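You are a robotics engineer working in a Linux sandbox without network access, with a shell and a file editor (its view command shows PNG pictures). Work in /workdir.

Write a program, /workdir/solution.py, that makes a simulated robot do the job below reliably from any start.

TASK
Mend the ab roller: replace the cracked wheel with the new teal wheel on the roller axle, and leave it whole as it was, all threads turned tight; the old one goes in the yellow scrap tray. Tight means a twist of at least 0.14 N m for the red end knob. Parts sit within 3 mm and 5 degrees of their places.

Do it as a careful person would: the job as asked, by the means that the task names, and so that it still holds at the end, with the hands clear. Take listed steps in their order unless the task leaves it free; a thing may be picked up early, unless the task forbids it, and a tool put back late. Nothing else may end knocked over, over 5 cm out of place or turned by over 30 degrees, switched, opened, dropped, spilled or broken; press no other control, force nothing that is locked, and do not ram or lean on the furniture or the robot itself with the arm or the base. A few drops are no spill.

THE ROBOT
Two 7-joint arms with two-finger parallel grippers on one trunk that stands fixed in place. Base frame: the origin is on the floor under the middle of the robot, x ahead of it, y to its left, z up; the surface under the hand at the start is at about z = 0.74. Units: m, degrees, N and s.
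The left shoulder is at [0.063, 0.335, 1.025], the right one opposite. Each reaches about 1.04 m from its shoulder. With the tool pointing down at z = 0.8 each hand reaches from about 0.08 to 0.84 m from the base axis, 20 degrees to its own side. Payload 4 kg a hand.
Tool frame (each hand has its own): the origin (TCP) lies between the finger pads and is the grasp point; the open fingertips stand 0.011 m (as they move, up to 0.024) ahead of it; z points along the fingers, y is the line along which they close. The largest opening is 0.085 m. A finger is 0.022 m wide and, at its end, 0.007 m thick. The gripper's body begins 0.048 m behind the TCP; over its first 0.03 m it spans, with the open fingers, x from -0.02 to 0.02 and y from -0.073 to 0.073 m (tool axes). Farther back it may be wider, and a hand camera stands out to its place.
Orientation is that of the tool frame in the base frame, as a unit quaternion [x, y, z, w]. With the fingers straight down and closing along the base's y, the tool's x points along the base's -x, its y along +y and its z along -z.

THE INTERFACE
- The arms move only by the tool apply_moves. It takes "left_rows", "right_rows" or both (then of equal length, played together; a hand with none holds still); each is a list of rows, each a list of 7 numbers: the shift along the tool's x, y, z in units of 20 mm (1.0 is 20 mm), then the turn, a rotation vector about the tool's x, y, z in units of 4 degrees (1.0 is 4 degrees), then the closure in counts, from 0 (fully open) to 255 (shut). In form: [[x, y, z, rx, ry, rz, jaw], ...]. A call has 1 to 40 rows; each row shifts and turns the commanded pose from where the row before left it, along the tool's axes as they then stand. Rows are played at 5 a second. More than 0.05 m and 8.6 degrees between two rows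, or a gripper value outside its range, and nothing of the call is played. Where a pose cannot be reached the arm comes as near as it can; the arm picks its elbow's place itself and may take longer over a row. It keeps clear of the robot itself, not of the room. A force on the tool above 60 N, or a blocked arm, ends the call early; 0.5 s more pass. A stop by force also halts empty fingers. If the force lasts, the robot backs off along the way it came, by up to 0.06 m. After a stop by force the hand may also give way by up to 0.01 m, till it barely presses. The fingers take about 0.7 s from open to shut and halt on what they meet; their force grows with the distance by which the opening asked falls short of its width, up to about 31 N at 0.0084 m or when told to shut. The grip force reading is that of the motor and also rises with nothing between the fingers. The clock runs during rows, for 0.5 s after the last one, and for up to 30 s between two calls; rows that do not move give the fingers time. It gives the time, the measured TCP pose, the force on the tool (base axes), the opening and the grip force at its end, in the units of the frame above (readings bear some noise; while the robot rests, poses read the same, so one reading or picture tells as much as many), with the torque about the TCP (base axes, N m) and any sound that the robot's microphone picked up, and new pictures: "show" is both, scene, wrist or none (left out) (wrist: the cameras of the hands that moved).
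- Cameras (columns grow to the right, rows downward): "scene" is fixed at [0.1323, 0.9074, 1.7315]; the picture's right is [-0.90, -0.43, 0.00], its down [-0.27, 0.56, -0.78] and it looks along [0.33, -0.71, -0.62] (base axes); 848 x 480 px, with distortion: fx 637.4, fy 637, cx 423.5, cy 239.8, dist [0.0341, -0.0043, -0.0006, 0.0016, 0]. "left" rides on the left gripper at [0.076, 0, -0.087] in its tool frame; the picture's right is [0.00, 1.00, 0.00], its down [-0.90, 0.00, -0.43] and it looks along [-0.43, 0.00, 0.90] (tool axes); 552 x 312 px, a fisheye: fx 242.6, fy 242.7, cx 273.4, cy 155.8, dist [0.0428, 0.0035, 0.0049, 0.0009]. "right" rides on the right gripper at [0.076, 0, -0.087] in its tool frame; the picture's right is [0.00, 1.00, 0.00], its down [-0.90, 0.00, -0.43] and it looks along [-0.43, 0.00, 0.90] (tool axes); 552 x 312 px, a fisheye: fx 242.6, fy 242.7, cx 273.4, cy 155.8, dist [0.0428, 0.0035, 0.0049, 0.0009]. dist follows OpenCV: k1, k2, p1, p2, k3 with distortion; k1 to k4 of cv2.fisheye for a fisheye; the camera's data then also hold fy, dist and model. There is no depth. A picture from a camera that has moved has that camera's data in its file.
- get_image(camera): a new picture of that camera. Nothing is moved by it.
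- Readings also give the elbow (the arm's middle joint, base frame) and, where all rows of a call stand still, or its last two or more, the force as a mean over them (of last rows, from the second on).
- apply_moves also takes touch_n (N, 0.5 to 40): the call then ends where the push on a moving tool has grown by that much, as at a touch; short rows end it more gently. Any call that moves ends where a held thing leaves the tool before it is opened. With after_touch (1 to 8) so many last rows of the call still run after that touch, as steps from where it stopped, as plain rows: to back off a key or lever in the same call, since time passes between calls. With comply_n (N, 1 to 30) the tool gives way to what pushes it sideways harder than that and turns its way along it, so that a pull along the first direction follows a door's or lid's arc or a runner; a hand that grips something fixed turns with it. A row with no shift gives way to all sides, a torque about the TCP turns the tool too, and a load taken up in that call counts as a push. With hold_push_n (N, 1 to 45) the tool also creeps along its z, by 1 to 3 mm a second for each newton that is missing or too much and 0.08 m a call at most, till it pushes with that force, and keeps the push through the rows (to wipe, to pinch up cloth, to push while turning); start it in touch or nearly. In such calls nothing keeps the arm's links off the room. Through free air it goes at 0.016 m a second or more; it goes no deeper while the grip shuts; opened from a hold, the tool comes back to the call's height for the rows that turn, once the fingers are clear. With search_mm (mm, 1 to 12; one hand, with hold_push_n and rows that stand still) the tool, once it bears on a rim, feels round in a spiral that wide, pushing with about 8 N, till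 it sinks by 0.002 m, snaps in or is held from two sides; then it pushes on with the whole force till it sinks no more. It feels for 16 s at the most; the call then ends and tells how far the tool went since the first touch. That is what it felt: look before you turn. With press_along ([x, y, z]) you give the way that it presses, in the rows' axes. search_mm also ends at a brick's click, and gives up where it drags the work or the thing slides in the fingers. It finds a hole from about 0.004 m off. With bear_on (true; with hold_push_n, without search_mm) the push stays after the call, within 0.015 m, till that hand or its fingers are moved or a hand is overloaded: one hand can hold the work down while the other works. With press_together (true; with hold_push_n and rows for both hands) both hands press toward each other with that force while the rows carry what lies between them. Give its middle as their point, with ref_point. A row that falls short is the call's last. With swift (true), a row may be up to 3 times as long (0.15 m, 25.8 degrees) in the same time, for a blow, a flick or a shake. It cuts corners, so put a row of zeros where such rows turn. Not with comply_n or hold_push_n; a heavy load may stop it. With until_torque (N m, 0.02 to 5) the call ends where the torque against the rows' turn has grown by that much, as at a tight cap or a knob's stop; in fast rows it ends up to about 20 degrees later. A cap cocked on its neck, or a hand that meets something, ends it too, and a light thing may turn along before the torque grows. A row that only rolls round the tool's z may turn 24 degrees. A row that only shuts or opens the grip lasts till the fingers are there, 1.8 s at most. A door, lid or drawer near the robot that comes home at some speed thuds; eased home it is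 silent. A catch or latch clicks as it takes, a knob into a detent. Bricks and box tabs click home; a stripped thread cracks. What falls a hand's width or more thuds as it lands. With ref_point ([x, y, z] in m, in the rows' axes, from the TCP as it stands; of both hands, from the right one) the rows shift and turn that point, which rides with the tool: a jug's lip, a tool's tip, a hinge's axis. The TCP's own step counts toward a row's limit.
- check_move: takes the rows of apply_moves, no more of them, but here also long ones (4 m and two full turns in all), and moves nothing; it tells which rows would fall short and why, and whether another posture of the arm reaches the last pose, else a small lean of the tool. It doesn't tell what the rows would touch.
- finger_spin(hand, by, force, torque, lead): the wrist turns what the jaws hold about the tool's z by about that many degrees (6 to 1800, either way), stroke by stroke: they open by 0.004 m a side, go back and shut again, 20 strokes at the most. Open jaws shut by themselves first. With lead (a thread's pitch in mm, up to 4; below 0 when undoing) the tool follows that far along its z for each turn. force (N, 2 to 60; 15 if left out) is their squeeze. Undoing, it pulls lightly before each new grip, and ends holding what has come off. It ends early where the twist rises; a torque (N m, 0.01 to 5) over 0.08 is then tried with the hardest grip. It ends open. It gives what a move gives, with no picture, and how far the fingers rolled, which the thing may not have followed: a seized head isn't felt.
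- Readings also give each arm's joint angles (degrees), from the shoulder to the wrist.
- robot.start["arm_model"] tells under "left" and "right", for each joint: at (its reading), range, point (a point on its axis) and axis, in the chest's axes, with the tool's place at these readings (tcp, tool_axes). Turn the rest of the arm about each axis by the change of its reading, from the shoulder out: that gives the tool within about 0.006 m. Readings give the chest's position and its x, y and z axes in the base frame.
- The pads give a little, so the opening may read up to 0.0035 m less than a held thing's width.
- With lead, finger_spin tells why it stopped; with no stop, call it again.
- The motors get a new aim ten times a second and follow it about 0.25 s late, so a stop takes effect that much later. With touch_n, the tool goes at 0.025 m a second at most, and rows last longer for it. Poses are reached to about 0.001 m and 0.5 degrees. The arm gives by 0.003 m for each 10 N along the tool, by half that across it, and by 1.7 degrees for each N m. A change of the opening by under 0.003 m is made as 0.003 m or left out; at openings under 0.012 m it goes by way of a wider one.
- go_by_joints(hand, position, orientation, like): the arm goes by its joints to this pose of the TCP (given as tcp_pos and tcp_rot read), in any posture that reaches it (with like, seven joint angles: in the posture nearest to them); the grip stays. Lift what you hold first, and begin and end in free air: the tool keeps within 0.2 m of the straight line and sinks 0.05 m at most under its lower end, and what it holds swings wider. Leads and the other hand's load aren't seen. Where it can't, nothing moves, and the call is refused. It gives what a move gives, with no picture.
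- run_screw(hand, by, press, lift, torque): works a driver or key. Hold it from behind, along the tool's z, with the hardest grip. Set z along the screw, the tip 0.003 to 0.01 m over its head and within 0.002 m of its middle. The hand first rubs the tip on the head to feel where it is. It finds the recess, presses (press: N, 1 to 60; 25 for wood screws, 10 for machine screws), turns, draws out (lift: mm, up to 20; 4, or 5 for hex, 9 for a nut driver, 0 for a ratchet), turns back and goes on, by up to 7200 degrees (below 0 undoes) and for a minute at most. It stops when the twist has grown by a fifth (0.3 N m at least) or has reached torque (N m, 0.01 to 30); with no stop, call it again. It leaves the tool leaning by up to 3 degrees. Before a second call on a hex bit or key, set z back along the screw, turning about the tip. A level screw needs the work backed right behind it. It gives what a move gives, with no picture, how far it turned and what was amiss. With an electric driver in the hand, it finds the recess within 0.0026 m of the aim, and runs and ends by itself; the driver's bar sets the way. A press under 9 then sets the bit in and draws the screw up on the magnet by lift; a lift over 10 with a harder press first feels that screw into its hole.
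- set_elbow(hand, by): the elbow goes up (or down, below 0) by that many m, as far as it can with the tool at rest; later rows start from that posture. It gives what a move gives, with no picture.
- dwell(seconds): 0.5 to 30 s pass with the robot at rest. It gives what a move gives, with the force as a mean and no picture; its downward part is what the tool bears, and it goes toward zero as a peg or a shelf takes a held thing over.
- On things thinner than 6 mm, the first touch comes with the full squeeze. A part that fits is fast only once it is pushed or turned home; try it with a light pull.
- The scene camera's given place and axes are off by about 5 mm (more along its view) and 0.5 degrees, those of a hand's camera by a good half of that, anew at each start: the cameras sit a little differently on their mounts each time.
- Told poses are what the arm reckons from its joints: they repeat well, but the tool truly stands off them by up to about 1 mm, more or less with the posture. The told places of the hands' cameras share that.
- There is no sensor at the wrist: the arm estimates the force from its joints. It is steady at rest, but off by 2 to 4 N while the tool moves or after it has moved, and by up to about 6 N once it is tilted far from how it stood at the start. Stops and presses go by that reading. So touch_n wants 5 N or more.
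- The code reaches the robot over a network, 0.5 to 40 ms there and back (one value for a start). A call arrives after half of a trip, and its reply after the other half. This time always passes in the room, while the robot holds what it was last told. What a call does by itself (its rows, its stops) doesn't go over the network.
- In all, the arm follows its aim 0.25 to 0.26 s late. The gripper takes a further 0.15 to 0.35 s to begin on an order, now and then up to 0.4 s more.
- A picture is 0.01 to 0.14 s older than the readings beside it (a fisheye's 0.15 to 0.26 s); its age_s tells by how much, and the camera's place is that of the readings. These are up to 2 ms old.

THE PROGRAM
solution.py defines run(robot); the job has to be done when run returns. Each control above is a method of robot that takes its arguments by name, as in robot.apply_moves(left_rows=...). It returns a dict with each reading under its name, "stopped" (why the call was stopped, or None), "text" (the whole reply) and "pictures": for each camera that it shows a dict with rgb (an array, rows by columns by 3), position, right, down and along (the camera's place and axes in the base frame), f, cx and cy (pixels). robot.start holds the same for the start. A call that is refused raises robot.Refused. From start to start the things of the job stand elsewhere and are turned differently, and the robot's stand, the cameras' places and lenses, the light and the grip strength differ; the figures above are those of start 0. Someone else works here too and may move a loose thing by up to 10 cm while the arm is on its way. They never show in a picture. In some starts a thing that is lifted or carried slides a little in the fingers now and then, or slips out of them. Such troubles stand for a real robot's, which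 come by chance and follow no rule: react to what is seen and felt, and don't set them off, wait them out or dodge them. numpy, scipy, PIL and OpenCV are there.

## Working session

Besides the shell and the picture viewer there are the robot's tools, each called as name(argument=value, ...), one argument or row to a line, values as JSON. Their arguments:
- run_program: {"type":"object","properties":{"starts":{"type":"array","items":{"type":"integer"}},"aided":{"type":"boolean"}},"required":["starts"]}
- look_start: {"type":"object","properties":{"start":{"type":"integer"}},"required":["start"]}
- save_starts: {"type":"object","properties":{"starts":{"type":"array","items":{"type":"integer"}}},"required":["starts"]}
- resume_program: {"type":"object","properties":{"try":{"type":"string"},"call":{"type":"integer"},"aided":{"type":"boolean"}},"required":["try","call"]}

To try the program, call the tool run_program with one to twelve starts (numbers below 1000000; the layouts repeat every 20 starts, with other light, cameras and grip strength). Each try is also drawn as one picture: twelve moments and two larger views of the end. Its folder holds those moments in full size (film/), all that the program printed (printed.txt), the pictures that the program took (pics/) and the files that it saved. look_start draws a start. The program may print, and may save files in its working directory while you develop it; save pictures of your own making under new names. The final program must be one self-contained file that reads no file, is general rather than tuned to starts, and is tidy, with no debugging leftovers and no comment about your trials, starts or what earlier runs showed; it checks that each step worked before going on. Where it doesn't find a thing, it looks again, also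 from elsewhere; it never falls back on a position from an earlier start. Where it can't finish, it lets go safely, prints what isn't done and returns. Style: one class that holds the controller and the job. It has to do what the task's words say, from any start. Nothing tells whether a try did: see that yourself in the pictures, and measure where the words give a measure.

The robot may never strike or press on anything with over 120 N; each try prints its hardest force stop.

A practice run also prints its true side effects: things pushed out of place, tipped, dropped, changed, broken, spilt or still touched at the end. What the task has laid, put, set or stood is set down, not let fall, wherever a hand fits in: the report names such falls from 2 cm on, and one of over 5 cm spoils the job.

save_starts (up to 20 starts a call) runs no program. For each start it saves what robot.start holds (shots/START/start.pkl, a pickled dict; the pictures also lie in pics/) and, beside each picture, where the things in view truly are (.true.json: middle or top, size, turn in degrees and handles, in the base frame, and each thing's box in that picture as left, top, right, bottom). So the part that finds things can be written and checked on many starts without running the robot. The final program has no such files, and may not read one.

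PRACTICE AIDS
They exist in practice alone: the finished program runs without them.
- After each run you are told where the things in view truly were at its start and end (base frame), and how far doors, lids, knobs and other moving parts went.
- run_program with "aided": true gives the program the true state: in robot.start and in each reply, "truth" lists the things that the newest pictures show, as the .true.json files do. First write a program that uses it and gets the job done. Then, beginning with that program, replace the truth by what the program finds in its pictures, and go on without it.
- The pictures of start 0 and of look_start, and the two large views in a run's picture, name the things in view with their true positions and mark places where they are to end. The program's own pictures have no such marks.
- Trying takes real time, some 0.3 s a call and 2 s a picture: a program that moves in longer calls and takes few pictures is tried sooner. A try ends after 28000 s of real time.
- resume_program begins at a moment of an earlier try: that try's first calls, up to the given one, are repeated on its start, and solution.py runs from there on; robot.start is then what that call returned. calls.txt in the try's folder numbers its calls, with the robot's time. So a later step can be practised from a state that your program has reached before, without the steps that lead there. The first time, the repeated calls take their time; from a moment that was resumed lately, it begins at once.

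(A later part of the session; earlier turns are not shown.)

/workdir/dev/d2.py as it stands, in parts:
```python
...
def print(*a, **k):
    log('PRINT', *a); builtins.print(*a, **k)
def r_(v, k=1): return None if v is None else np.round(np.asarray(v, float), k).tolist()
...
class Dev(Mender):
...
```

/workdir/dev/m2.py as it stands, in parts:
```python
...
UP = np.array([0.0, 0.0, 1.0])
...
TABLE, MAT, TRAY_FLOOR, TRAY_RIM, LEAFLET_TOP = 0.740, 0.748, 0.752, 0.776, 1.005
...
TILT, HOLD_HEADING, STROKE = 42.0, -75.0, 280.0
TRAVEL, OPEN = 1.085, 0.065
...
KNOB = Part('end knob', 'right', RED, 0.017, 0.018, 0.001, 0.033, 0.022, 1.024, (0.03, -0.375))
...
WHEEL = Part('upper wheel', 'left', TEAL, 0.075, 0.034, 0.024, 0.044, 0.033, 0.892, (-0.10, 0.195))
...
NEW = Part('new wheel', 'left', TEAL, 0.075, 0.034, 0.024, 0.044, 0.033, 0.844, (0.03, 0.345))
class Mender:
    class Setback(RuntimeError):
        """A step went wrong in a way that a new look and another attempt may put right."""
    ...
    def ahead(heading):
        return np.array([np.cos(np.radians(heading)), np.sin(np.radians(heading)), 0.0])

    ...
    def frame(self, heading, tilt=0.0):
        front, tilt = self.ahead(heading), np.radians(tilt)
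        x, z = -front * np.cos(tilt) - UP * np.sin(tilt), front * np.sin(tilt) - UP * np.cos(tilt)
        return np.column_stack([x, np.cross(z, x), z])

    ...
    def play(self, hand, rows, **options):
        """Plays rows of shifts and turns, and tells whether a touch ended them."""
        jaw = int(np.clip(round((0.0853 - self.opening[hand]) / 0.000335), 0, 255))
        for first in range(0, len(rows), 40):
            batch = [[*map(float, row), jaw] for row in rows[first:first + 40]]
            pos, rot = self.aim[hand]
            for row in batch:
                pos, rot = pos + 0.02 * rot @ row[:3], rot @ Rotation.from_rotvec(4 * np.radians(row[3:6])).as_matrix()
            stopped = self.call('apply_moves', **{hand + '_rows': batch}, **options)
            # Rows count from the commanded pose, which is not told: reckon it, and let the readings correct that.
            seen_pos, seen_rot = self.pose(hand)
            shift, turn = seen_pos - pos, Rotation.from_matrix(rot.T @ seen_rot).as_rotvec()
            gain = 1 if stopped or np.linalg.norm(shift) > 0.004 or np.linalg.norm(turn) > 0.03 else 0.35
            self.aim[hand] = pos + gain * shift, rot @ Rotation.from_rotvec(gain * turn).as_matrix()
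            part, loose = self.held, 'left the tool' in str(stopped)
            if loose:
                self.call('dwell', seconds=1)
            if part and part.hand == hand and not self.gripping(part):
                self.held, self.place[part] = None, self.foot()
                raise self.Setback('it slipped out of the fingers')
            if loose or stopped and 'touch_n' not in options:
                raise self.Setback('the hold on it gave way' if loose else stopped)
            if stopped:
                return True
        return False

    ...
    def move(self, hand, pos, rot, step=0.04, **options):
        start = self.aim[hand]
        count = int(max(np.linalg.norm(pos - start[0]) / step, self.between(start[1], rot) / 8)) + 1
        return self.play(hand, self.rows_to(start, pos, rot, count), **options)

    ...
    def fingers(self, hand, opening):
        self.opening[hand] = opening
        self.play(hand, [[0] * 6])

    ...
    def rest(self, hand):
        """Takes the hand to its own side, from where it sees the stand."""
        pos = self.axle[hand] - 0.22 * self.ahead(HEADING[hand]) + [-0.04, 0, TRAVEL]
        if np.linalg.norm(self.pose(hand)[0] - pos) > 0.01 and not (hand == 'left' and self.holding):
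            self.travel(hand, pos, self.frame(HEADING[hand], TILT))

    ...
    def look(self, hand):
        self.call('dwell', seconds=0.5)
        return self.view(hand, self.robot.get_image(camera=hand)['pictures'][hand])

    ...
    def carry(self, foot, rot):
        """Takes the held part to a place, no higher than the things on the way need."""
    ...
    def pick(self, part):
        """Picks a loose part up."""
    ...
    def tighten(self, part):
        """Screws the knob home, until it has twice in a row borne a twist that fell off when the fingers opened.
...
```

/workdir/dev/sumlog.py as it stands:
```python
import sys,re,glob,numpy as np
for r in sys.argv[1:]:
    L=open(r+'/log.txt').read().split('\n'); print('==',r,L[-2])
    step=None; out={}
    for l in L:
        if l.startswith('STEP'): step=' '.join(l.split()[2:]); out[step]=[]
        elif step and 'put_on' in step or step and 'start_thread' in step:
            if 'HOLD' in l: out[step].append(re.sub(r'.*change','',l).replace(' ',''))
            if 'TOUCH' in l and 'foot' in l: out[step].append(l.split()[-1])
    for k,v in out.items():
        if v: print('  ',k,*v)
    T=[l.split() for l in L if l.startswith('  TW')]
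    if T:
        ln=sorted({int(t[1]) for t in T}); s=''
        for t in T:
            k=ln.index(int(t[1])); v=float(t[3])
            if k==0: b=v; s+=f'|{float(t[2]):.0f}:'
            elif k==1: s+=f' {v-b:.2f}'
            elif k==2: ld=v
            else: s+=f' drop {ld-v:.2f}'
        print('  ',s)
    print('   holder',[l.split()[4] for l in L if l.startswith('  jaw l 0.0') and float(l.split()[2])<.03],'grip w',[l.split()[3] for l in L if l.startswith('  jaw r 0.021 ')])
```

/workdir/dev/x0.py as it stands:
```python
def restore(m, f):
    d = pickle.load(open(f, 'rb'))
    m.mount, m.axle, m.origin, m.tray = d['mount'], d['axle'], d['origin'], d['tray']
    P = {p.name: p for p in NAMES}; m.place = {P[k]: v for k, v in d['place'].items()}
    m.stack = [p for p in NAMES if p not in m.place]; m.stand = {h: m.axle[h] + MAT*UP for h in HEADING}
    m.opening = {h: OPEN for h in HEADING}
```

```bash
cd /workdir/runs; for r in 019_start*; do echo -n "$r "; grep -E "jaw l 0.0[12]" $r/log.txt | awk '{printf "%s:%s ", $3,$5}';  grep "  TW" $r/log.txt | tail -1 | awk '{print "LF",$8,"RF",$11}'; done;  t=$(grep "STEP.*tighten" 019_start48/log.txt | cut -d' ' -f2); grep " $t s" 019_start48/calls.txt; ls 019_start48/*.pkl | tail -3; grep "  TW" 019_start48/log.txt | tail -8
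```

```text
019_start43 0.0174:27.3 0.022:26.8 LF 26.7 RF 0.2
019_start44 0.0174:35.0 0.0238:20.4 LF 20.8 RF 0.1
019_start45 0.0174:33.7 0.0235:19.9 LF 20.3 RF 0.0
019_start47 0.0174:36.1 0.024:20.8 LF 21.0 RF 0.0
019_start48 0.0174:32.9 0.0234:32.2 LF 32.4 RF 0.0
019_start49 0.0174:27.8 0.0221:27.6 LF 27.6 RF 0.0
019_start50 0.0174:27.0 0.0219:26.7 LF 26.4 RF 0.0
019_start51 0.0174:36.8 0.0241:21.2 LF 21.2 RF 0.1
019_start52 0.0174:26.1 0.0216:25.6 LF 25.5 RF 0.1
019_start53 0.0174:35.0 0.0238:18.4 LF 18.6 RF 0.1
019_start54 0.0174:40.2 0.0246:19.9 LF 19.8 RF 0.1
019_start55 0.0174:26.8 0.0219:18.4 LF 19.4 RF 0.1
464 686.5 s apply_moves
019_start48/066_measure_hold-measure_hold_endknob.pkl
019_start48/067_inspect_endknob.pkl
019_start48/068_inspect_endknob.pkl
  TW 829 1960.0 0.055 0.08 -0.03 LF 31.8 0.0292 RF 32.9
  TW 829 1960.0 0.2 0.17 -0.23 LF 32.4 0.0296 RF 32.5
  TW 833 2170.0 0.455 0.43 -0.48 LF 31.7 0.0296 RF 32.6
  TW 835 2170.0 -0.02 0.01 0.05 LF 31.7 0.0296 RF 0.0
  TW 826 2170.0 -0.015 -0.02 0.01 LF 31.9 0.0296 RF 33.1
  TW 829 2170.0 0.43 0.35 -0.51 LF 32.2 0.0296 RF 33.5
  TW 833 2205.0 0.655 0.59 -0.72 LF 32.3 0.0296 RF 32.6
  TW 835 2205.0 -0.06 -0.01 0.11 LF 32.4 0.0296 RF 0.0
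```

```bash
cd /workdir/runs; t=$(grep "STEP.*tighten" 013_start25/log.txt | cut -d' ' -f2); grep " $t s" 013_start25/calls.txt; cd ..; cat > dev/x1.py <<'E'
def run(robot):
    m = Dev(robot); restore(m, sorted(__import__('glob').glob('/workdir/runs/013_start25/*measure_hold_endknob.pkl'))[-1]); m.cur = KNOB
    m.opening['right'] = .046; m.holding = True; m.screwed, m.undone = 280, 2240
    m.fingers('left', .012); print(m.state['left_gripper_force'])
    m.tighten(KNOB)
    for _ in range(4):
        m.tight = False; m.tighten(KNOB)
    m.look('right')
E
cat dev/m2.py dev/d2.py dev/x0.py dev/x1.py > solution.py
```

```text
464 692.2 s apply_moves
```

resume_program(
  try="013_start25",
  call=464,
  aided=true,
)

```text
start 25: the program ran to its end; ended at 874 s after 116 calls; force stops 0; side effects: ab axle is still touched; picture: runs/020_start25/film.png
truly, at the start (base frame, m): teal wheel middle [0.534, 0.223, 0.765], turned -126.0 degrees; orange spacer middle [0.59, 0.03, 0.885], turned -90.0 degrees; teal wheel middle [0.59, 0.03, 0.909], turned -90.0 degrees; white collar middle [0.59, 0.03, 0.932], turned -90.0 degrees; black grip middle [0.59, 0.03, 0.98], turned -90.0 degrees; red end knob middle [0.59, 0.03, 1.033], turned -90.0 degrees; cracked wheel middle [0.59, 0.03, 0.861], turned -90.0 degrees; scrap top [0.6, -0.185, 0.752], turned -90.0 degrees; roller axle middle [0.59, 0.03, 0.894], turned -90.0 degrees; yellow scrap tray middle [0.6, -0.185, 0.762], turned -90.0 degrees; ab roller board middle [0.54, 0.03, 0.744], turned -90.0 degrees; repair stand middle [0.59, 0.03, 0.773], turned -90.0 degrees
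truly, at the end (base frame, m): teal wheel middle [0.589, 0.03, 0.861], turned -88.0 degrees; orange spacer middle [0.59, 0.031, 0.885], turned -52.0 degrees; teal wheel middle [0.59, 0.03, 0.909], turned -51.0 degrees; white collar middle [0.59, 0.031, 0.932], turned -52.0 degrees; black grip middle [0.589, 0.03, 0.98], turned -52.0 degrees; red end knob middle [0.59, 0.03, 1.033], turned 20.0 degrees; cracked wheel middle [0.602, -0.192, 0.769], turned -91.0 degrees; scrap top [0.6, -0.185, 0.752], turned -90.0 degrees; roller axle middle [0.59, 0.03, 0.894], turned -57.0 degrees; repair stand middle [0.59, 0.03, 0.773], turned -90.0 degrees; ab roller board middle [0.54, 0.03, 0.744], turned -90.0 degrees; leaflet middle [0.815, 0.03, 0.873], turned -90.0 degrees; yellow scrap tray middle [0.6, -0.185, 0.762], turned -90.0 degrees
43.0
```

```bash
cd /workdir/runs; python3 ../dev/sumlog.py 020_start25 | grep drop | sed -E 's/.*\|1960/|1960/'; grep -E '!!|axle' 020_start25/log.txt | cut -c1-150; grep "  TW" 020_start25/log.txt | tail -4
```

```text
|1960: 0.05 0.05 0.02 0.01 -0.02 0.21 drop 0.55|2170: 0.50 drop 0.60|2205: 0.31 drop 0.55|2240: 0.57 drop 0.58|2275: 0.60 drop 0.59|2310: 0.54 drop 0.55|2345: 0.34 drop 0.57|2380: 0.38 drop 0.57|2415: 0.43 drop 0.54|2450: 0.55 drop 0.54
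LOOK 1 873.6 right run_endknob w 0.0464 axle ([0.59, 0.03, 0.894], -57.0)
  TW 826 2450.0 -0.005 0.02 0.03 LF 42.5 0.0295 RF 44.6
  TW 829 2450.0 0.54 0.56 -0.52 LF 43.2 0.0293 RF 44.8
  TW 833 2485.0 0.49 0.39 -0.59 LF 43.1 0.0295 RF 45.0
  TW 835 2485.0 -0.045 -0.07 0.02 LF 43.4 0.0295 RF 0.0
```

```bash
cd /workdir; python3 - <<'E'
s=open('dev/m2.py').read()
def rep(a,b):
    global s
    assert s.count(a)==1,(s.count(a),a); s=s.replace(a,b)
rep('''            if loose or stopped and 'touch_n' not in options:
                raise self.Setback('the hold on it gave way' if loose else stopped)
            if stopped:
                return True
''','''            if loose and np.any(rows):
                raise self.Setback('the hold on it gave way')
            if stopped and not loose and 'touch_n' not in options:
                raise self.Setback(stopped)
            if stopped:
                return True
''')
open('dev/m2.py','w').write(s)
E
cat > dev/x1.py <<'E'
def run(robot):
    m = Dev(robot); restore(m, sorted(__import__('glob').glob('/workdir/runs/017_start33/*sighted-pick_spacer.pkl'))[0]); m.stack = [NEW]
    part = WHEEL; m.cur = part; m.rest('right')
    for d, a in ((.13, 110), (.11, 120), (.09, 100), (.07, 115), (.05, 110), (.03, 100), (.015, 110)):
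        m.pick(part); rot = m.frame(-90, TILT)
        m.carry(m.axle['left'] + d*m.ahead(a) + 1.059*UP, rot); m.held = None; m.fingers('left', OPEN)
        m.move('left', m.origin + [-.08, .17, 1.12], m.frame(-90, 0)); m.look('left')
        T = [(r_(t['centre']-m.origin, 3), t['tilt']) for t in m.truth if t['name'] in ('teal wheel', 'repair stand')]
        print(d, T); t = max(T, key=lambda t: np.hypot(*t[0][:2]))
        if t[1] > 3 or t[0][2] > .77: break
        m.place[part] = np.r_[t[0][:2], MAT] + m.origin
E
cat dev/m2.py dev/d2.py dev/x0.py dev/x1.py > solution.py
```

```text
(no output)
```

resume_program(
  try="017_start33",
  call=286,
  aided=true,
)

```text
start 33: the program ran to its end; ended at 473 s after 20 calls; force stops 0; side effects: none; picture: runs/021_start33/film.png
truly, at the start (base frame, m): teal wheel middle [0.465, 0.117, 0.765], turned 71.0 degrees; orange spacer middle [0.49, -0.07, 0.885], turned -90.0 degrees; teal wheel middle [0.49, -0.07, 0.909], turned -90.0 degrees; white collar middle [0.49, -0.07, 0.932], turned -90.0 degrees; black grip middle [0.49, -0.07, 0.98], turned -90.0 degrees; red end knob middle [0.49, -0.07, 1.033], turned -90.0 degrees; cracked wheel middle [0.49, -0.07, 0.861], turned -90.0 degrees; scrap top [0.5, -0.285, 0.752], turned -90.0 degrees; roller axle middle [0.49, -0.07, 0.894], turned -90.0 degrees; repair stand middle [0.49, -0.07, 0.773], turned -90.0 degrees; ab roller board middle [0.44, -0.07, 0.744], turned -90.0 degrees; leaflet middle [0.715, -0.07, 0.873], turned -90.0 degrees
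truly, at the end (base frame, m): teal wheel middle [0.49, -0.072, 0.861], turned 70.0 degrees; orange spacer middle [0.332, -0.444, 0.755], turned -88.0 degrees; teal wheel middle [0.464, 0.024, 0.822], turned -122.0 degrees; white collar middle [0.332, -0.329, 0.754], turned -87.0 degrees; black grip middle [0.331, -0.213, 0.79], turned -87.0 degrees; red end knob middle [0.521, -0.45, 0.757], turned 89.0 degrees; cracked wheel middle [0.504, -0.289, 0.769], turned -87.0 degrees; scrap top [0.5, -0.285, 0.752], turned -90.0 degrees; roller axle middle [0.49, -0.071, 0.894], turned -86.0 degrees; yellow scrap tray middle [0.5, -0.285, 0.762], turned -90.0 degrees; repair stand middle [0.49, -0.07, 0.773], turned -90.0 degrees; ab roller board middle [0.44, -0.07, 0.744], turned -90.0 degrees; leaflet middle [0.715, -0.07, 0.873], turned -90.0 degrees
0.13 [([-0.001, 0.003, 0.861], 0), ([-0.027, 0.099, 0.822], 70), ([-0.001, 0.005, 0.773], 0)]
```

```bash
cd /workdir && ls && ls dev && wc -l dev/m2.py && sed -n 1,330p dev/m2.py
```

```text
dev
pics
runs
shots
solution.py
start0
base.py
cam.py
d1.py
d2.py
e1.py
e2.py
e3.py
e4.py
e5.py
e6.py
e7.py
kin.py
layouts.pkl
m1.py
m2.py
mont.py
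ov.py
pp.sh
sumlog.py
t1.py
t2.py
t3.py
t4.py
t5.py
t6.py
t7.py
v1.py
v2.py
vis.py
x0.py
x1.py
925 dev/m2.py
"""Mends an ab roller that stands upright in its stand.

The left hand holds the axle while the right one undoes the end knob. The parts come off one by one and are set
down on the mat, the cracked wheel goes into the scrap tray, and the roller is built up again with the new wheel.
Everything is found by fitting its outline to the pictures of the hand cameras.
"""
from collections import namedtuple
from itertools import product

import cv2
import numpy as np
from scipy.spatial.transform import Rotation

UP = np.array([0.0, 0.0, 1.0])

# The work place: heights, and (middle, half size) of mat and leaflet as seen from the stand.
TABLE, MAT, TRAY_FLOOR, TRAY_RIM, LEAFLET_TOP = 0.740, 0.748, 0.752, 0.776, 1.005
MAT_AREA = (-0.05, 0.0), (0.16, 0.43)
LEAFLET_AREA = (0.228, 0.0), (0.10, 0.21)
TRAY_HALF = 0.095

# The roller in its stand: heights of the lower handle, of the shaft's end and of the threaded stud on it.
HANDLE, SHAFT_TOP, STUD_TOP = 0.817, 1.015, 1.034
LEAD = 0.00125
TIGHT = 0.14

# The arms. A heading is the way the hand faces, a tilt is how far its fingers swing that way from straight down.
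SHOULDER = {'left': np.array([0.06, 0.33, 1.025]), 'right': np.array([0.06, -0.33, 1.025])}
OTHER = {'left': 'right', 'right': 'left'}
HEADING = {'left': -90.0, 'right': 90.0}
TILT, HOLD_HEADING, STROKE = 42.0, -75.0, 280.0
TRAVEL, OPEN = 1.085, 0.065
START_POSTURE = [27, 12, 0, 72, 0, 97, 153]
HOLD_POSTURE = [-18, 20, -15, 110, 90, -75, -45]
HAND = np.array([point for x0, x1, y, z0, z1 in [(-0.011, 0.011, 0.042, -0.014, 0.024), (-0.02, 0.02, 0.056, -0.04, -0.02),
                                                 (-0.02, 0.02, 0.073, -0.08, -0.045), (-0.056, 0.04, 0.04, -0.24, -0.08),
                                                 (0.06, 0.097, 0.02, -0.122, -0.08)]
                 for point in product(np.linspace(x0, x1, 3), np.linspace(-y, y, 7), np.linspace(z0, z1, 5))])

# Offsets (along the heading, across it) that are tried in turn where a part catches on the axle.
NUDGES = np.array([(0, 0), (2, 0), (-2, 0), (0, 2), (0, -2), (4, 0), (-4, 0), (2, 2), (-2, 2), (2, -2), (-2, -2)]) / 1000

View = namedtuple('View', 'hand rgb eye axes lens')

# How a thing looks: its outline, the mix of red, green and blue in which it stands out and by how much, and its colour.
Look = namedtuple('Look', 'form radius height bevel tint contrast hue saturation')
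TEAL = Look('ring', 0.0671, 0.0263, 0.0, (-1, 0.7, 0.3), 0.5, (145, 205), (0.45, 1))
FADED = Look('ring', 0.0671, 0.0263, 0.0, (-1, 0.7, 0.3), 0.2, (90, 215), (0.05, 0.65))
RED = Look('drum', 0.0161, 0.0189, 0.001, (1, -0.7, -0.3), 0.6, (-25, 12), (0.4, 1))
ORANGE = Look('drum', 0.0188, 0.0142, 0.001, (1, -0.4, -0.6), 0.6, (12, 36), (0.55, 1))
WHITE = Look('washer', 0.0208, 0.0123, 0.001, (0.2, 0.3, 0.5), 0.2, (-30, 330), (0, 0.35))
BLACK = Look('drum', 0.015, 0.0865, 0.001, (-0.4, -0.4, -0.2), 0.5, (-30, 330), (0, 0.5))
BLUE = Look('drum', 0.065, 0.012, 0.001, (-0.8, -0.4, 0.5), 0.4, (185, 250), (0.12, 1))

# A part: the hand that takes it, its size, where (pinch) and how (width, shut) it is gripped, the height of its foot
# on the axle, and where it waits on the mat. The grip is of foam and is held lightly, so that its bore stays round.
Part = namedtuple('Part', 'name hand look radius height pinch width shut seat spot')
KNOB = Part('end knob', 'right', RED, 0.017, 0.018, 0.001, 0.033, 0.022, 1.024, (0.03, -0.375))
GRIP = Part('grip', 'right', BLACK, 0.015, 0.085, 0.052, 0.030, 0.026, 0.938, (-0.16, -0.14))
COLLAR = Part('collar', 'right', WHITE, 0.021, 0.012, 0.002, 0.042, 0.031, 0.926, (-0.16, -0.255))
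WHEEL = Part('upper wheel', 'left', TEAL, 0.075, 0.034, 0.024, 0.044, 0.033, 0.892, (-0.10, 0.195))
SPACER = Part('spacer', 'right', ORANGE, 0.019, 0.014, 0.002, 0.038, 0.027, 0.878, (-0.16, -0.37))
CRACKED = Part('cracked wheel', 'right', FADED, 0.075, 0.034, 0.024, 0.044, 0.033, 0.844, (-0.135, -0.05))
NEW = Part('new wheel', 'left', TEAL, 0.075, 0.034, 0.024, 0.044, 0.033, 0.844, (0.03, 0.345))


class Mender:
    class Setback(RuntimeError):
        """A step went wrong in a way that a new look and another attempt may put right."""

    def __init__(self, robot):
        self.robot = robot
        self.state = dict(robot.start)
        self.aim = {hand: self.pose(hand) for hand in HEADING}
        self.opening = {hand: 0.085 for hand in HEADING}
        self.mount = {hand: np.zeros(6) for hand in HEADING}
        self.origin = self.tray = self.posture = None
        self.axle, self.stand = {}, {}
        self.stack = [CRACKED, SPACER, WHEEL, COLLAR, GRIP, KNOB]
        self.place = {}
        self.held, self.offset, self.tilt = None, None, TILT
        self.holding = False
        self.undone = self.screwed = self.strength = 0.0
        self.scrapped = self.tight = False

    # ---------------------------------------------------------------- geometry

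    @staticmethod
    def unit(vectors):
        return vectors / np.linalg.norm(vectors, axis=-1, keepdims=True)

    @staticmethod
    def ahead(heading):
        return np.array([np.cos(np.radians(heading)), np.sin(np.radians(heading)), 0.0])

    @staticmethod
    def grid(middle, reach, step):
        ticks = step * np.arange(-round(reach / step), round(reach / step) + 1)
        return middle + np.stack(np.meshgrid(ticks, ticks, 0), -1).reshape(-1, 3)

    @staticmethod
    def outside(points, middle, half):
        """How far points lie outside a rectangle, seen from above."""
        return (np.abs(points[..., :2] - middle[:2]) - half).max(-1)

    @staticmethod
    def apart(a, b):
        return np.linalg.norm((a - b)[..., :2], axis=-1)

    @staticmethod
    def between(a, b):
        return np.degrees(Rotation.from_matrix(a.T @ b).magnitude())

    @staticmethod
    def bearings(hand, pos, rot):
        """The way the arm points in this pose, and how far the hand is turned from it (0 to 360 is the wrist's range)."""
        out = pos - SHOULDER[hand]
        arm = np.degrees(np.arctan2(out[1], out[0]))
        return arm, (np.degrees(np.arctan2(-rot[0, 1], rot[1, 1])) - arm) % 360

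    def frame(self, heading, tilt=0.0):
        front, tilt = self.ahead(heading), np.radians(tilt)
        x, z = -front * np.cos(tilt) - UP * np.sin(tilt), front * np.sin(tilt) - UP * np.cos(tilt)
        return np.column_stack([x, np.cross(z, x), z])

    def plumb(self, hand, pos, heading, reach=0.731):
        """The tool pointing down, leant no more than the arm needs to reach the place."""
        out = pos - SHOULDER[hand]
        for lean in np.radians(np.arange(0, 30, 0.25)):
            rot = Rotation.from_rotvec(lean * self.unit(np.cross(out, UP))).as_matrix() @ self.frame(heading)
            if np.linalg.norm(out - 0.3094 * rot[:, 2]) < reach:
                break
        return rot

    def grasp(self, part, foot, heading, tilt):
        """The pose in which the lowest point of the pads is on the part's axis, at its pinch height."""
        rot = self.frame(heading, tilt)
        tip = np.sqrt(0.0571 ** 2 - (part.width / 2 - 0.005) ** 2) - 0.032
        return foot + part.pinch * UP - rot @ [0.011 * tilt / TILT, 0, tip], rot

    def seat(self, part):
        return self.axle[part.hand] + part.seat * UP

    def off_mat(self, points):
        return self.outside(points - self.origin, *MAT_AREA)

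    def ground(self, points):
        in_tray = self.outside(points, self.tray, TRAY_HALF) < 0
        return np.select([in_tray, self.off_mat(points) < 0], [TRAY_FLOOR, MAT], TABLE)

    def room(self, part, places, rot, offset=None):
        """The least gap between the hand at these places, with the part in it at `offset`, and all other things."""
        points = HAND @ rot.T
        if offset is not None:
            rim = part.radius * np.array([self.ahead(angle) for angle in range(0, 360, 15)])
            points = np.r_[points, rot @ offset + rim, rot @ offset + rim / 2]
        points = np.reshape(places, (-1, 1, 3)) + points
        axle = self.axle[part.hand]
        wheels = max([p.seat + p.height for p in self.stack if p.look.form == 'ring'], default=MAT + BLUE.height)
        things = [(self.apart(points, foot) - p.radius, foot[2] + p.height) for p, foot in self.place.items() if p is not part]
        things += [(self.apart(points, axle) - WHEEL.radius, wheels),
                   (self.apart(points, axle) - COLLAR.radius, KNOB.seat + KNOB.height),
                   (self.outside(points, self.tray, TRAY_HALF), TRAY_RIM),
                   (self.outside(points - self.origin, *LEAFLET_AREA), LEAFLET_TOP)]
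        return min(np.maximum(gap, points[..., 2] - top).min() for gap, top in things)

    # ---------------------------------------------------------------- moving

    def pose(self, hand):
        return np.array(self.state[hand + '_tcp_pos']), Rotation.from_quat(self.state[hand + '_tcp_rot']).as_matrix()

    def call(self, control, **args):
        reply = getattr(self.robot, control)(**args)
        self.state.update(reply)
        return reply['stopped']

    def play(self, hand, rows, **options):
        """Plays rows of shifts and turns, and tells whether a touch ended them."""
        jaw = int(np.clip(round((0.0853 - self.opening[hand]) / 0.000335), 0, 255))
        for first in range(0, len(rows), 40):
            batch = [[*map(float, row), jaw] for row in rows[first:first + 40]]
            pos, rot = self.aim[hand]
            for row in batch:
                pos, rot = pos + 0.02 * rot @ row[:3], rot @ Rotation.from_rotvec(4 * np.radians(row[3:6])).as_matrix()
            stopped = self.call('apply_moves', **{hand + '_rows': batch}, **options)
            # Rows count from the commanded pose, which is not told: reckon it, and let the readings correct that.
            seen_pos, seen_rot = self.pose(hand)
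            shift, turn = seen_pos - pos, Rotation.from_matrix(rot.T @ seen_rot).as_rotvec()
            gain = 1 if stopped or np.linalg.norm(shift) > 0.004 or np.linalg.norm(turn) > 0.03 else 0.35
            self.aim[hand] = pos + gain * shift, rot @ Rotation.from_rotvec(gain * turn).as_matrix()
            part, loose = self.held, 'left the tool' in str(stopped)
            if loose:
                self.call('dwell', seconds=1)
            if part and part.hand == hand and not self.gripping(part):
                self.held, self.place[part] = None, self.foot()
                raise self.Setback('it slipped out of the fingers')
            if loose and np.any(rows):
                raise self.Setback('the hold on it gave way')
            if stopped and not loose and 'touch_n' not in options:
                raise self.Setback(stopped)
            if stopped:
                return True
        return False

    def rows_to(self, start, pos, rot, count):
        turn = Rotation.from_matrix(start[1].T @ rot).as_rotvec() / count
        shift = start[1].T @ (pos - start[0]) / count
        return [[*Rotation.from_rotvec(-turn * i).apply(shift) / 0.02, *np.degrees(turn) / 4] for i in range(count)]

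    def move(self, hand, pos, rot, step=0.04, **options):
        start = self.aim[hand]
        count = int(max(np.linalg.norm(pos - start[0]) / step, self.between(start[1], rot) / 8)) + 1
        return self.play(hand, self.rows_to(start, pos, rot, count), **options)

    def settle(self, hand, pos, rot, step=0.02):
        """Moves to a pose and makes sure that the hand is there."""
        for _ in range(3):
            self.move(hand, pos, rot, step)
            miss = np.linalg.norm(self.pose(hand)[0] - pos)
            if miss < 0.0006:
                break
        if miss > 0.004 or self.between(self.pose(hand)[1], rot) > 4:
            raise self.Setback('the hand does not reach its place')

    def feel(self, hand, pos, rot, force=6):
        """Moves slowly until the hand touches something, and tells how far it fell short."""
        touched = self.move(hand, pos, rot, step=0.005, touch_n=force)
        return np.linalg.norm(self.pose(hand)[0] - pos) if touched else 0.0

    def roll(self, hand, angle):
        count = int(abs(angle) / 23.9) + 1
        self.play(hand, [[0, 0, 0, 0, 0, angle / (4 * count)]] * count)

    def fingers(self, hand, opening):
        self.opening[hand] = opening
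        self.play(hand, [[0] * 6])

    def travel(self, hand, pos, rot, height=TRAVEL):
        """Goes up, across and down. The wrist rolls the long way round where the short one is past its limit."""
        here, turned = self.pose(hand)
        if here[2] < height - 0.005:
            self.move(hand, np.r_[here[:2], height], turned)
        (start, now), (end, then) = self.bearings(hand, here, turned), self.bearings(hand, pos, rot)
        if abs(end + then - start - now) > 160:
            self.roll(hand, 0.7 * (now - then))
        self.move(hand, np.r_[pos[:2], max(pos[2], height)], rot)
        if pos[2] < height:
            self.move(hand, pos, rot)

    def by_joints(self, hand, pos, rot, like):
        self.call('go_by_joints', hand=hand, position=[float(v) for v in pos],
                  orientation=[float(v) for v in Rotation.from_matrix(rot).as_quat()], like=list(like))
        self.aim[hand] = self.pose(hand)

    def in_reach(self, hand, pos, rot):
        rows = [[*map(float, row), 0] for row in self.rows_to(self.aim[hand], pos, rot, 1)]
        return 'every row is in reach' in self.robot.check_move(**{hand + '_rows': rows})['text']

    def rest(self, hand):
        """Takes the hand to its own side, from where it sees the stand."""
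        pos = self.axle[hand] - 0.22 * self.ahead(HEADING[hand]) + [-0.04, 0, TRAVEL]
        if np.linalg.norm(self.pose(hand)[0] - pos) > 0.01 and not (hand == 'left' and self.holding):
            self.travel(hand, pos, self.frame(HEADING[hand], TILT))

    # ---------------------------------------------------------------- seeing

    def look(self, hand):
        self.call('dwell', seconds=0.5)
        return self.view(hand, self.robot.get_image(camera=hand)['pictures'][hand])

    @staticmethod
    def view(hand, picture):
        rgb = cv2.GaussianBlur(picture['rgb'].astype(np.float32), (0, 0), 0.7)
        axes = np.array([picture[key] for key in ('right', 'down', 'along')])
        lens = (picture['f'], picture['fy'], picture['cx'], picture['cy'], *picture['dist'])
        return View(hand, rgb, np.array(picture['position']), axes, lens)

    def to_camera(self, view, points, axis=UP, mount=None):
        mount = self.mount[view.hand] if mount is None else mount
        turn = Rotation.from_rotvec(mount[3:]).as_matrix()
        return ((points - view.eye) @ view.axes.T - mount[:3]) @ turn, axis @ view.axes.T @ turn

    @staticmethod
    def colours(view, points):
        """The colours that the fisheye sees at points given in its own frame, and which of them are in the picture."""
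        fx, fy, cx, cy, *distortion = view.lens
        off = np.hypot(points[..., 0], points[..., 1]) + 1e-9
        angle = np.arctan2(off, points[..., 2])
        scale = angle * np.polyval([*distortion[::-1], 1], angle ** 2) / off
        u, v = cx + fx * scale * points[..., 0], cy + fy * scale * points[..., 1]
        inside = (u > 1) & (u < view.rgb.shape[1] - 2) & (v > 1) & (v < view.rgb.shape[0] - 2) & (angle < 1.03)
        u, v = (np.where(inside, w, 0).astype(np.float32).reshape(len(w), -1) for w in (u, v))
        return cv2.remap(view.rgb, u, v, cv2.INTER_LINEAR).reshape(points.shape), inside

    @staticmethod
    def coloured(rgb, hues, saturations):
        hue, saturation, _ = cv2.cvtColor(np.float32(rgb).reshape(1, -1, 3), cv2.COLOR_RGB2HSV)[0].T
        hue = (hue + 30) % 360 - 30
        return (hues[0] <= hue) & (hue <= hues[1]) & (saturations[0] <= saturation) & (saturation <= saturations[1])

    def outline(self, look, foot, axis, count):
        """Points on the edges of a round thing, their outward normals and whether they show, in the camera's frame."""
        radius, height = look.radius - look.bevel, look.height - 2 * look.bevel
        foot = foot[..., None, :] + look.bevel * axis[..., None, :]
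        axis = np.broadcast_to(axis[..., None, :], foot.shape)
        eye_height = -(foot * axis).sum(-1, keepdims=True)
        to_eye = -foot - eye_height * axis
        limb = np.minimum(radius / np.linalg.norm(to_eye, axis=-1, keepdims=True), 1)
        near, side = self.unit(to_eye), self.unit(np.cross(axis, to_eye))
        angle = (np.arange(count)[:, None] + 0.5) * 2 * np.pi / count
        out = np.cos(angle) * near + np.sin(angle) * side
        along, front, top = np.cross(axis, out), np.cos(angle) > limb, foot + height * axis
        if look.form == 'ring':
            edges = [(top + radius * out, along, out, True)]
        else:
            above, below = eye_height > height, eye_height < 0
            face = (eye_height > height + 0.045) & (look.form == 'washer')
            edges = [(top + radius * out, along, np.where(above, out, axis), (front != above) | face),
                     (foot + radius * out, along, np.where(below, out, -axis), front != below)]
            steps = int(count * look.height / look.radius / 8) + 1
            for sign in (1, -1):
                flank = limb * near + sign * np.sqrt(1 - limb ** 2) * side
                edges.append((foot + radius * flank + (np.arange(steps)[:, None] + 0.5) / steps * height * axis, axis, flank, True))
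            if look.form == 'washer':
                edges.append((top + look.bevel * axis + 0.0093 * out[..., ::2, :], along[..., ::2, :], -out[..., ::2, :], face))
        points, tangents, outward, shown = (np.concatenate(v, -2) for v in zip(*(np.broadcast_arrays(*e) for e in edges)))
        normals = self.unit(np.cross(points, tangents))
        normals *= np.sign((normals * outward).sum(-1, keepdims=True))
        return points + look.bevel * normals, normals, shown[..., 0]
```

```bash
cd /workdir && sed -n 330,660p dev/m2.py
```

```text
    def score(self, look, view, feet, axis=UP):
        """For each place, how well the thing's outline stands out there (1 at best)."""
        scores = []
        for first in range(0, len(feet), 4000):
            points, normals, shown = self.outline(look, *self.to_camera(view, feet[first:first + 4000], axis), 24)
            (inner, a), (outer, b) = (self.colours(view, points + gap * normals) for gap in (-0.003, 0.003))
            contrast = (inner - outer) @ look.tint / ((inner + outer).mean(-1) / 2 + 15)
            scores.append((np.tanh(contrast / look.contrast) * (shown & a & b)).sum(1) / shown.sum(1))
        return np.concatenate(scores)

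    def fit(self, look, views, pose, spread, spans=(5, 3, 2.5)):
        """Finds the x, expected within `spread` of zero, for which the outline at pose(x) lies on the pictures' edges.

        Gives x and the share of the outline that then lies within a pixel of an edge.
        """
        x, stiffness = np.zeros(len(spread)), np.diag(1 / np.square(spread))
        for span in spans:
            steps = np.arange(-span - 1, span + 1.01, 0.25)
            slopes, shifts, total = [], [], 0
            for view in views:
                (points, normals, shown), *varied = (self.outline(look, *self.to_camera(view, *pose(x + change)), 96)
                                                     for change in [0, *1e-5 * np.eye(len(x))])
                pixel = np.linalg.norm(points, axis=1, keepdims=True) / view.lens[0]
                rgb, inside = self.colours(view, points[:, None] + steps[:, None] * (pixel * normals)[:, None])
                tint = rgb @ look.tint / (rgb.mean((1, 2))[:, None] + 15)
                fall = tint[:, :-8] - tint[:, 8:]
                best, shown = fall.argmax(1), shown & inside.all(1)
                sharp = shown & (fall.max(1) > 0.06) & (best > 0) & (best < fall.shape[1] - 1)
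                slopes.append(np.transpose([((v[0] - points) * normals / pixel).sum(1) / 1e-5 for v in varied])[sharp])
                shifts.append(steps[4:-4][best][sharp])
                total += shown.sum()
            slopes, shifts = np.concatenate(slopes), np.concatenate(shifts)
            miss = np.zeros(len(shifts))
            for _ in range(8):
                weighted = slopes.T / (1 + (miss / 0.7) ** 2) / 4
                step = np.linalg.solve(weighted @ slopes + stiffness, weighted @ shifts - stiffness @ x)
                miss = slopes @ step - shifts
            x = x + step
        return x, (np.abs(miss) < 1).sum() / max(total, 1)

    def shows(self, look, view, foot):
        """Whether most of what lies just within the outline has the thing's colour."""
        points, normals, shown = self.outline(look, *self.to_camera(view, foot), 48)
        rgb, inside = self.colours(view, points - 0.003 * normals)
        return self.coloured(rgb, look.hue, look.saturation)[shown & inside].sum() > 0.4 * shown.sum()

    def locate(self, look, view, feet, least=0.3):
        """The foot of an upright thing that is at one of these places, or None."""
        scores = self.score(look, view, feet)
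        for _ in range(4):
            if scores.max() < least:
                break
            start = feet[scores.argmax()]
            shift, share = self.fit(look, [view], lambda x: (start + [*x, 0], UP), [0.01, 0.01])
            foot = start + [*shift, 0]
            if share > least and self.shows(look, view, foot):
                return foot
            scores[self.apart(feet, start) < 0.02] = 0
        return None

    def sighted(self, part, foot, reach):
        """Looks for a part from where its hand is, close to where it should be."""
        return self.locate(part.look, self.look(part.hand), self.grid(foot, reach, 0.003))

    def tray_in(self, view):
        """The middle of the yellow tray, or None."""
        points = self.grid(self.origin + (MAT + TRAY_RIM) / 2 * UP, 0.48, 0.002)
        side = round(len(points) ** 0.5)
        rgb, inside = self.colours(view, self.to_camera(view, points)[0].reshape(side, side, 3))
        yellow = self.coloured(rgb, (39, 70), (0.58, 1)) & inside.ravel() & (self.off_mat(points) < 0)
        mask = cv2.morphologyEx(np.uint8(yellow).reshape(side, side), cv2.MORPH_OPEN, np.ones((3, 3)))
        _, labels, stats, _ = cv2.connectedComponentsWithStats(cv2.morphologyEx(mask, cv2.MORPH_CLOSE, np.ones((21, 21))))
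        if len(stats) > 1:
            blob = points[labels.ravel() == 1 + stats[1:, cv2.CC_STAT_AREA].argmax()]
            if np.all(np.abs(np.ptp(blob[:, :2], axis=0) - 0.22) < 0.04):
                return np.r_[(blob.min(0) + blob.max(0))[:2] / 2, TRAY_FLOOR]
        return None

    def survey(self):
        """Finds the roller and the tray from above."""
        for hand, y in (('right', -0.16), ('left', 0.16)):
            try:
                self.by_joints(hand, [0.42, y, 1.17], self.frame(0), START_POSTURE)
            except self.robot.Refused:
                self.move(hand, np.array([0.42, y, 1.17]), self.frame(0))
        views = []
        for x, y in ((0.42, 0.16), (0.52, 0.2), (0.34, 0.25), (0.5, 0.12)):
            for hand, pos in (('right', np.array([x, -y, 1.17])), ('left', np.array([x, y, 1.17]))):
                self.move(hand, pos, self.plumb(hand, pos, 0))
                views.append(self.look(hand))
            feet = self.grid(np.array([0.55, 0, WHEEL.seat]), 0.27, 0.003)
            found = [foot for foot in (self.locate(TEAL, view, feet, 0.5) for view in views) if foot is not None]
            if found:
                self.origin = found[0] * [1, 1, 0]
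                self.tray = next((tray for tray in map(self.tray_in, views) if tray is not None), None)
                if self.tray is not None:
                    return
        raise RuntimeError('the scrap tray is not to be seen' if found else 'the roller is not to be seen')

    def calibrate(self, hand):
        """Looks at the upper wheel from several sides, to learn how the camera sits and where exactly the axle is."""
        heading, sign = HEADING[hand], 1 if hand == 'left' else -1
        self.axle[hand] = self.origin
        views = [self.look(hand)]
        pos = self.origin + [-0.02, 0.02 * sign, 1.10]
        self.move(hand, pos, self.plumb(hand, pos, 0, 0.71))
        views.append(self.look(hand))
        for _ in range(2):
            self.roll(hand, -135 * sign)
            views.append(self.look(hand))
        for height in (TRAVEL, 0.97):
            self.move(hand, self.origin - 0.07 * self.ahead(heading) + height * UP, self.frame(heading, TILT))
            views.append(self.look(hand))
        self.rest(hand)
        views.append(self.look(hand))
        foot = self.origin + WHEEL.seat * UP
        x, share = self.fit(TEAL, views, lambda x: (foot + x[6:], UP, x[:6]),
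                            [0.003, 0.003, 0.005, 0.006, 0.006, 0.006, 0.01, 0.01, 0.0003], (12, 8, 5, 3, 2.5))
        if share < 0.5:
            raise RuntimeError(f'the {hand} camera does not show the roller where it should be')
        self.mount[hand], self.axle[hand] = x[:6], self.origin + [*x[6:8], 0]
        self.stand[hand] = self.locate(BLUE, views[-1], self.grid(self.axle[hand] + MAT * UP, 0.012, 0.003))

    def follow_stand(self, hand):
        """Sees from the resting hand whether the stand was shifted."""
        if self.stand[hand] is not None:
            foot = self.locate(BLUE, self.look(hand), self.grid(self.stand[hand], 0.11, 0.003))
            if foot is not None and self.apart(foot, self.stand[hand]) > 0.0015:
                shift = foot - self.stand[hand]
                for known in (self.axle, self.stand):
                    known.update({side: place + shift for side, place in known.items() if place is not None})

    def search(self, part):
        """Finds a part anew, on the axle or lying about, starting from where it last was."""
        hand, heading = part.hand, HEADING[part.hand]
        if part in self.stack:
            self.stack.remove(part)
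        last = self.place.pop(part, self.seat(part))
        on_axle = self.apart(last, self.axle[hand]) < 0.03
        seat = self.seat(part) if part is not KNOB else self.axle[hand] + min(last[2], STUD_TOP) * UP
        feet = self.grid(self.origin, 0.5, 0.003)
        feet = feet[(self.off_mat(feet) < 0.07) & (self.outside(feet - self.origin, *LEAFLET_AREA) > 0)]
        for foot in self.place.values():
            feet = feet[self.apart(feet, foot) > 0.025]
        feet[:, 2] = self.ground(feet)
        side = -self.ahead(heading)
        over = [self.origin + 0.3 * side - [0.12, 0, 0], self.origin + 0.14 * side - [0.15, 0, 0], self.origin + 0.36 * side]
        posts = [(self.axle[hand] + 0.08 * side, TILT) if on_axle else (last, 0)] + [(pos, 0) for pos in over]
        for pos, tilt in posts:
            pos = np.r_[pos[:2], TRAVEL]
            self.travel(hand, pos, self.frame(heading, tilt) if tilt else self.plumb(hand, pos, heading, 0.72))
            view = self.look(hand)
            if on_axle and self.locate(part.look, view, self.grid(seat, 0.009, 0.003)) is not None:
                self.stack.append(part)
                return
            for places in (feet[self.apart(feet, last) < 0.13], feet):
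                foot = self.locate(part.look, view, places, 0.4) if len(places) else None
                if foot is not None:
                    self.place[part] = foot
                    return
        raise RuntimeError(f'the {part.name} is not to be found')

    # ---------------------------------------------------------------- handling parts

    def gripping(self, part):
        width, force = self.state[part.hand + '_width'], self.state[part.hand + '_gripper_force']
        return width < part.width + 0.004 and (width > part.shut + 0.001 or force > 1)

    def foot(self):
        pos, rot = self.pose(self.held.hand)
        return pos + rot @ self.offset

    @staticmethod
    def hover(pos, rot):
        return pos - 0.05 * rot[:, 2] + 0.03 * UP

    def close_on(self, part):
        self.fingers(part.hand, part.shut)
        if not self.gripping(part):
            raise self.Setback('the fingers did not close on it')

    def take_up(self, part, foot, tilt):
        """Notes that the gripped part now goes with the hand."""
        pos, rot = self.pose(part.hand)
        self.held, self.offset, self.tilt = part, rot.T @ (foot - pos) * [1, 0, 1], tilt
        self.place.pop(part, None)
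        if part in self.stack:
            self.stack.remove(part)

    def release(self, opening=OPEN):
        """Opens the hand over a part that has come to rest, on the axle or beside it."""
        part, foot = self.held, self.foot()
        self.held = None
        if self.apart(foot, self.axle[part.hand]) < 0.03:
            self.stack.append(part)
        else:
            self.place[part] = np.r_[foot[:2], self.ground(foot)]
        self.fingers(part.hand, opening)

    def measure_hold(self):
        """Sees how the held part sits between the fingers, for it may have slid. Squeezed foam has no outline to go by."""
        part, hand, look = self.held, self.held.hand, self.held.look
        if part is GRIP:
            return
        view = self.look(hand)
        (pos, rot), pinched = self.pose(hand), self.foot() + part.pinch * UP
        side, front = rot[:, 1], np.cross(rot[:, 1], UP)

        def pose(x):
            axis = np.cos(x[3]) * UP + np.sin(x[3]) * front
            return pinched + x[..., :3] @ [front, side, UP] - part.pinch * axis, axis

        slides = np.array(list(product(range(-8, 9, 2), [0], range(-14, 9, 2), (-100, -50, 0, 50, 100)))) / 1000
        scores = [self.score(look, view, foot[None], axis)[0] for foot, axis in map(pose, slides)]
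        slide = slides[np.argmax(scores - np.abs(slides) @ [2, 0, 0, 0.3])]
        x, share = self.fit(look, [view], lambda x: pose(slide + x), [0.005, 0.002, 0.005, 0.05], (8, 5, 3, 2.5))
        if share > 0.4:
            self.offset = rot.T @ (pose(slide + x)[0] - pos)
            lean = np.degrees(slide[3] + x[3])
            if abs(lean) > 2.5 and part is not KNOB:
                self.tilt += lean

    def carry(self, foot, rot):
        """Takes the held part to a place, no higher than the things on the way need."""
        hand = self.held.hand
        (start, turned), end = self.pose(hand), foot - rot @ self.offset
        for height in max(start[2], end[2]) + np.arange(0, 0.4, 0.02):
            way = np.linspace([*start[:2], height], [*end[:2], height], 16)
            if min(self.room(self.held, way, r, self.offset) for r in (turned, rot)) > 0.012:
                break
        self.travel(hand, end, rot, height)

    def approach(self, part):
        """A heading and tilt with which the hand gets at a loose part, the usual ones if there is room."""
        def gap(way):
            target, rot = self.grasp(part, self.place[part], *way)
            return min(self.room(part, [target, self.hover(target, rot)], rot), 0.006)

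        tilts, turns = (0, TILT) if part is KNOB else (TILT, 0), (0, 20, -20, 40, -40, 60, -60, 90, -90)
        for way in sorted([(HEADING[part.hand] + turn, tilt) for tilt in tilts for turn in turns], key=gap, reverse=True):
            if gap(way) > -0.006 and self.in_reach(part.hand, *self.grasp(part, self.place[part], *way)):
                return way
        raise RuntimeError(f'the hand cannot get at the {part.name}')

    def pick(self, part):
        """Picks a loose part up."""
        hand, way = part.hand, self.approach(part)
        target, rot = self.grasp(part, self.place[part], *way)
        hover = self.hover(target, rot)
        self.opening[hand] = OPEN
        self.travel(hand, hover, rot)
        foot = self.sighted(part, self.place[part], 0.015)
        if foot is None:
            raise self.Setback('it is not where it was')
        self.place[part] = foot
        target = self.grasp(part, foot, *way)[0]
        self.settle(hand, target + 0.025 * UP, rot)
        if self.sighted(part, foot, 0.003) is None:
            self.move(hand, hover, rot)
            if self.sighted(part, foot, 0.003) is None:
                raise self.Setback('it is not where it was')
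            self.settle(hand, target + 0.025 * UP, rot)
        if self.feel(hand, target, rot) > 0.004:
            raise self.Setback('the fingers met something')
        self.close_on(part)
        self.take_up(part, foot, way[1])
        out = (foot - self.axle[hand]) * [1, 1, 0]
        overhang = max(WHEEL.radius + part.radius + 0.02 - np.linalg.norm(out), 0)
        self.move(hand, target + 0.02 * UP + overhang * self.unit(out), rot, step=0.01)

    def free_spot(self):
        """A place on the mat for the held part, as near to its own spot as there is room."""
        part = self.held
        wish, rot = self.origin + [*part.spot, MAT], self.frame(HEADING[part.hand], self.tilt)
        spots = self.grid(wish, 0.2, 0.02)
        for spot in sorted(spots[self.off_mat(spots) < -part.radius], key=lambda spot: self.apart(spot, wish)):
            if self.room(part, spot - rot @ self.offset, rot, self.offset) > 0.008:
                return spot
        raise RuntimeError(f'there is no room on the mat for the {part.name}')

    def set_down(self, foot):
        part, hand = self.held, self.held.hand
        rot = self.frame(HEADING[hand], self.tilt)
        target = foot - rot @ self.offset
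        self.carry(foot + 0.03 * UP, rot)
        if self.feel(hand, target - 0.02 * UP, rot) > 0.032:
            self.move(hand, target + 0.1 * UP, rot)
            self.measure_hold()
            raise self.Setback('it met something before it was down')
        self.release()
        self.move(hand, self.hover(target, rot), rot)
        found = self.sighted(part, foot, 0.015)
        if found is None:
            raise self.Setback('it is not where it was set down')
        self.place[part] = found

    def lift_off(self):
        """Draws the held part up and off the axle."""
        hand = self.held.hand
        (pos, rot), height = self.aim[hand], self.foot()[2]
        if self.feel(hand, pos + (STUD_TOP + 0.025 - height) * UP, rot, 12):
            self.feel(hand, pos + (self.held.seat - 0.005 - height) * UP, rot, 10)
            self.release()
            raise self.Setback('it jams on the axle')
        self.measure_hold()

    def take_off(self, part):
        hand = part.hand
        target, rot = self.grasp(part, self.seat(part), HEADING[hand], TILT)
        self.opening[hand] = OPEN
        self.travel(hand, target - 0.085 * rot[:, 2], rot)
        self.follow_stand(OTHER[hand])
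        target = self.grasp(part, self.seat(part), HEADING[hand], TILT)[0]
        self.settle(hand, target + 0.012 * UP, rot)
        if self.feel(hand, target, rot) > 0.004:
            raise self.Setback('the fingers met something')
        self.close_on(part)
        self.take_up(part, self.seat(part), TILT)
        self.lift_off()

    def fetch(self, part):
        """Gets a part into its hand from wherever it is."""
        self.rest(OTHER[part.hand])
        if self.held is part:
            return
        if part not in self.stack:
            self.pick(part)
        elif part is KNOB:
            self.unscrew()
        else:
```

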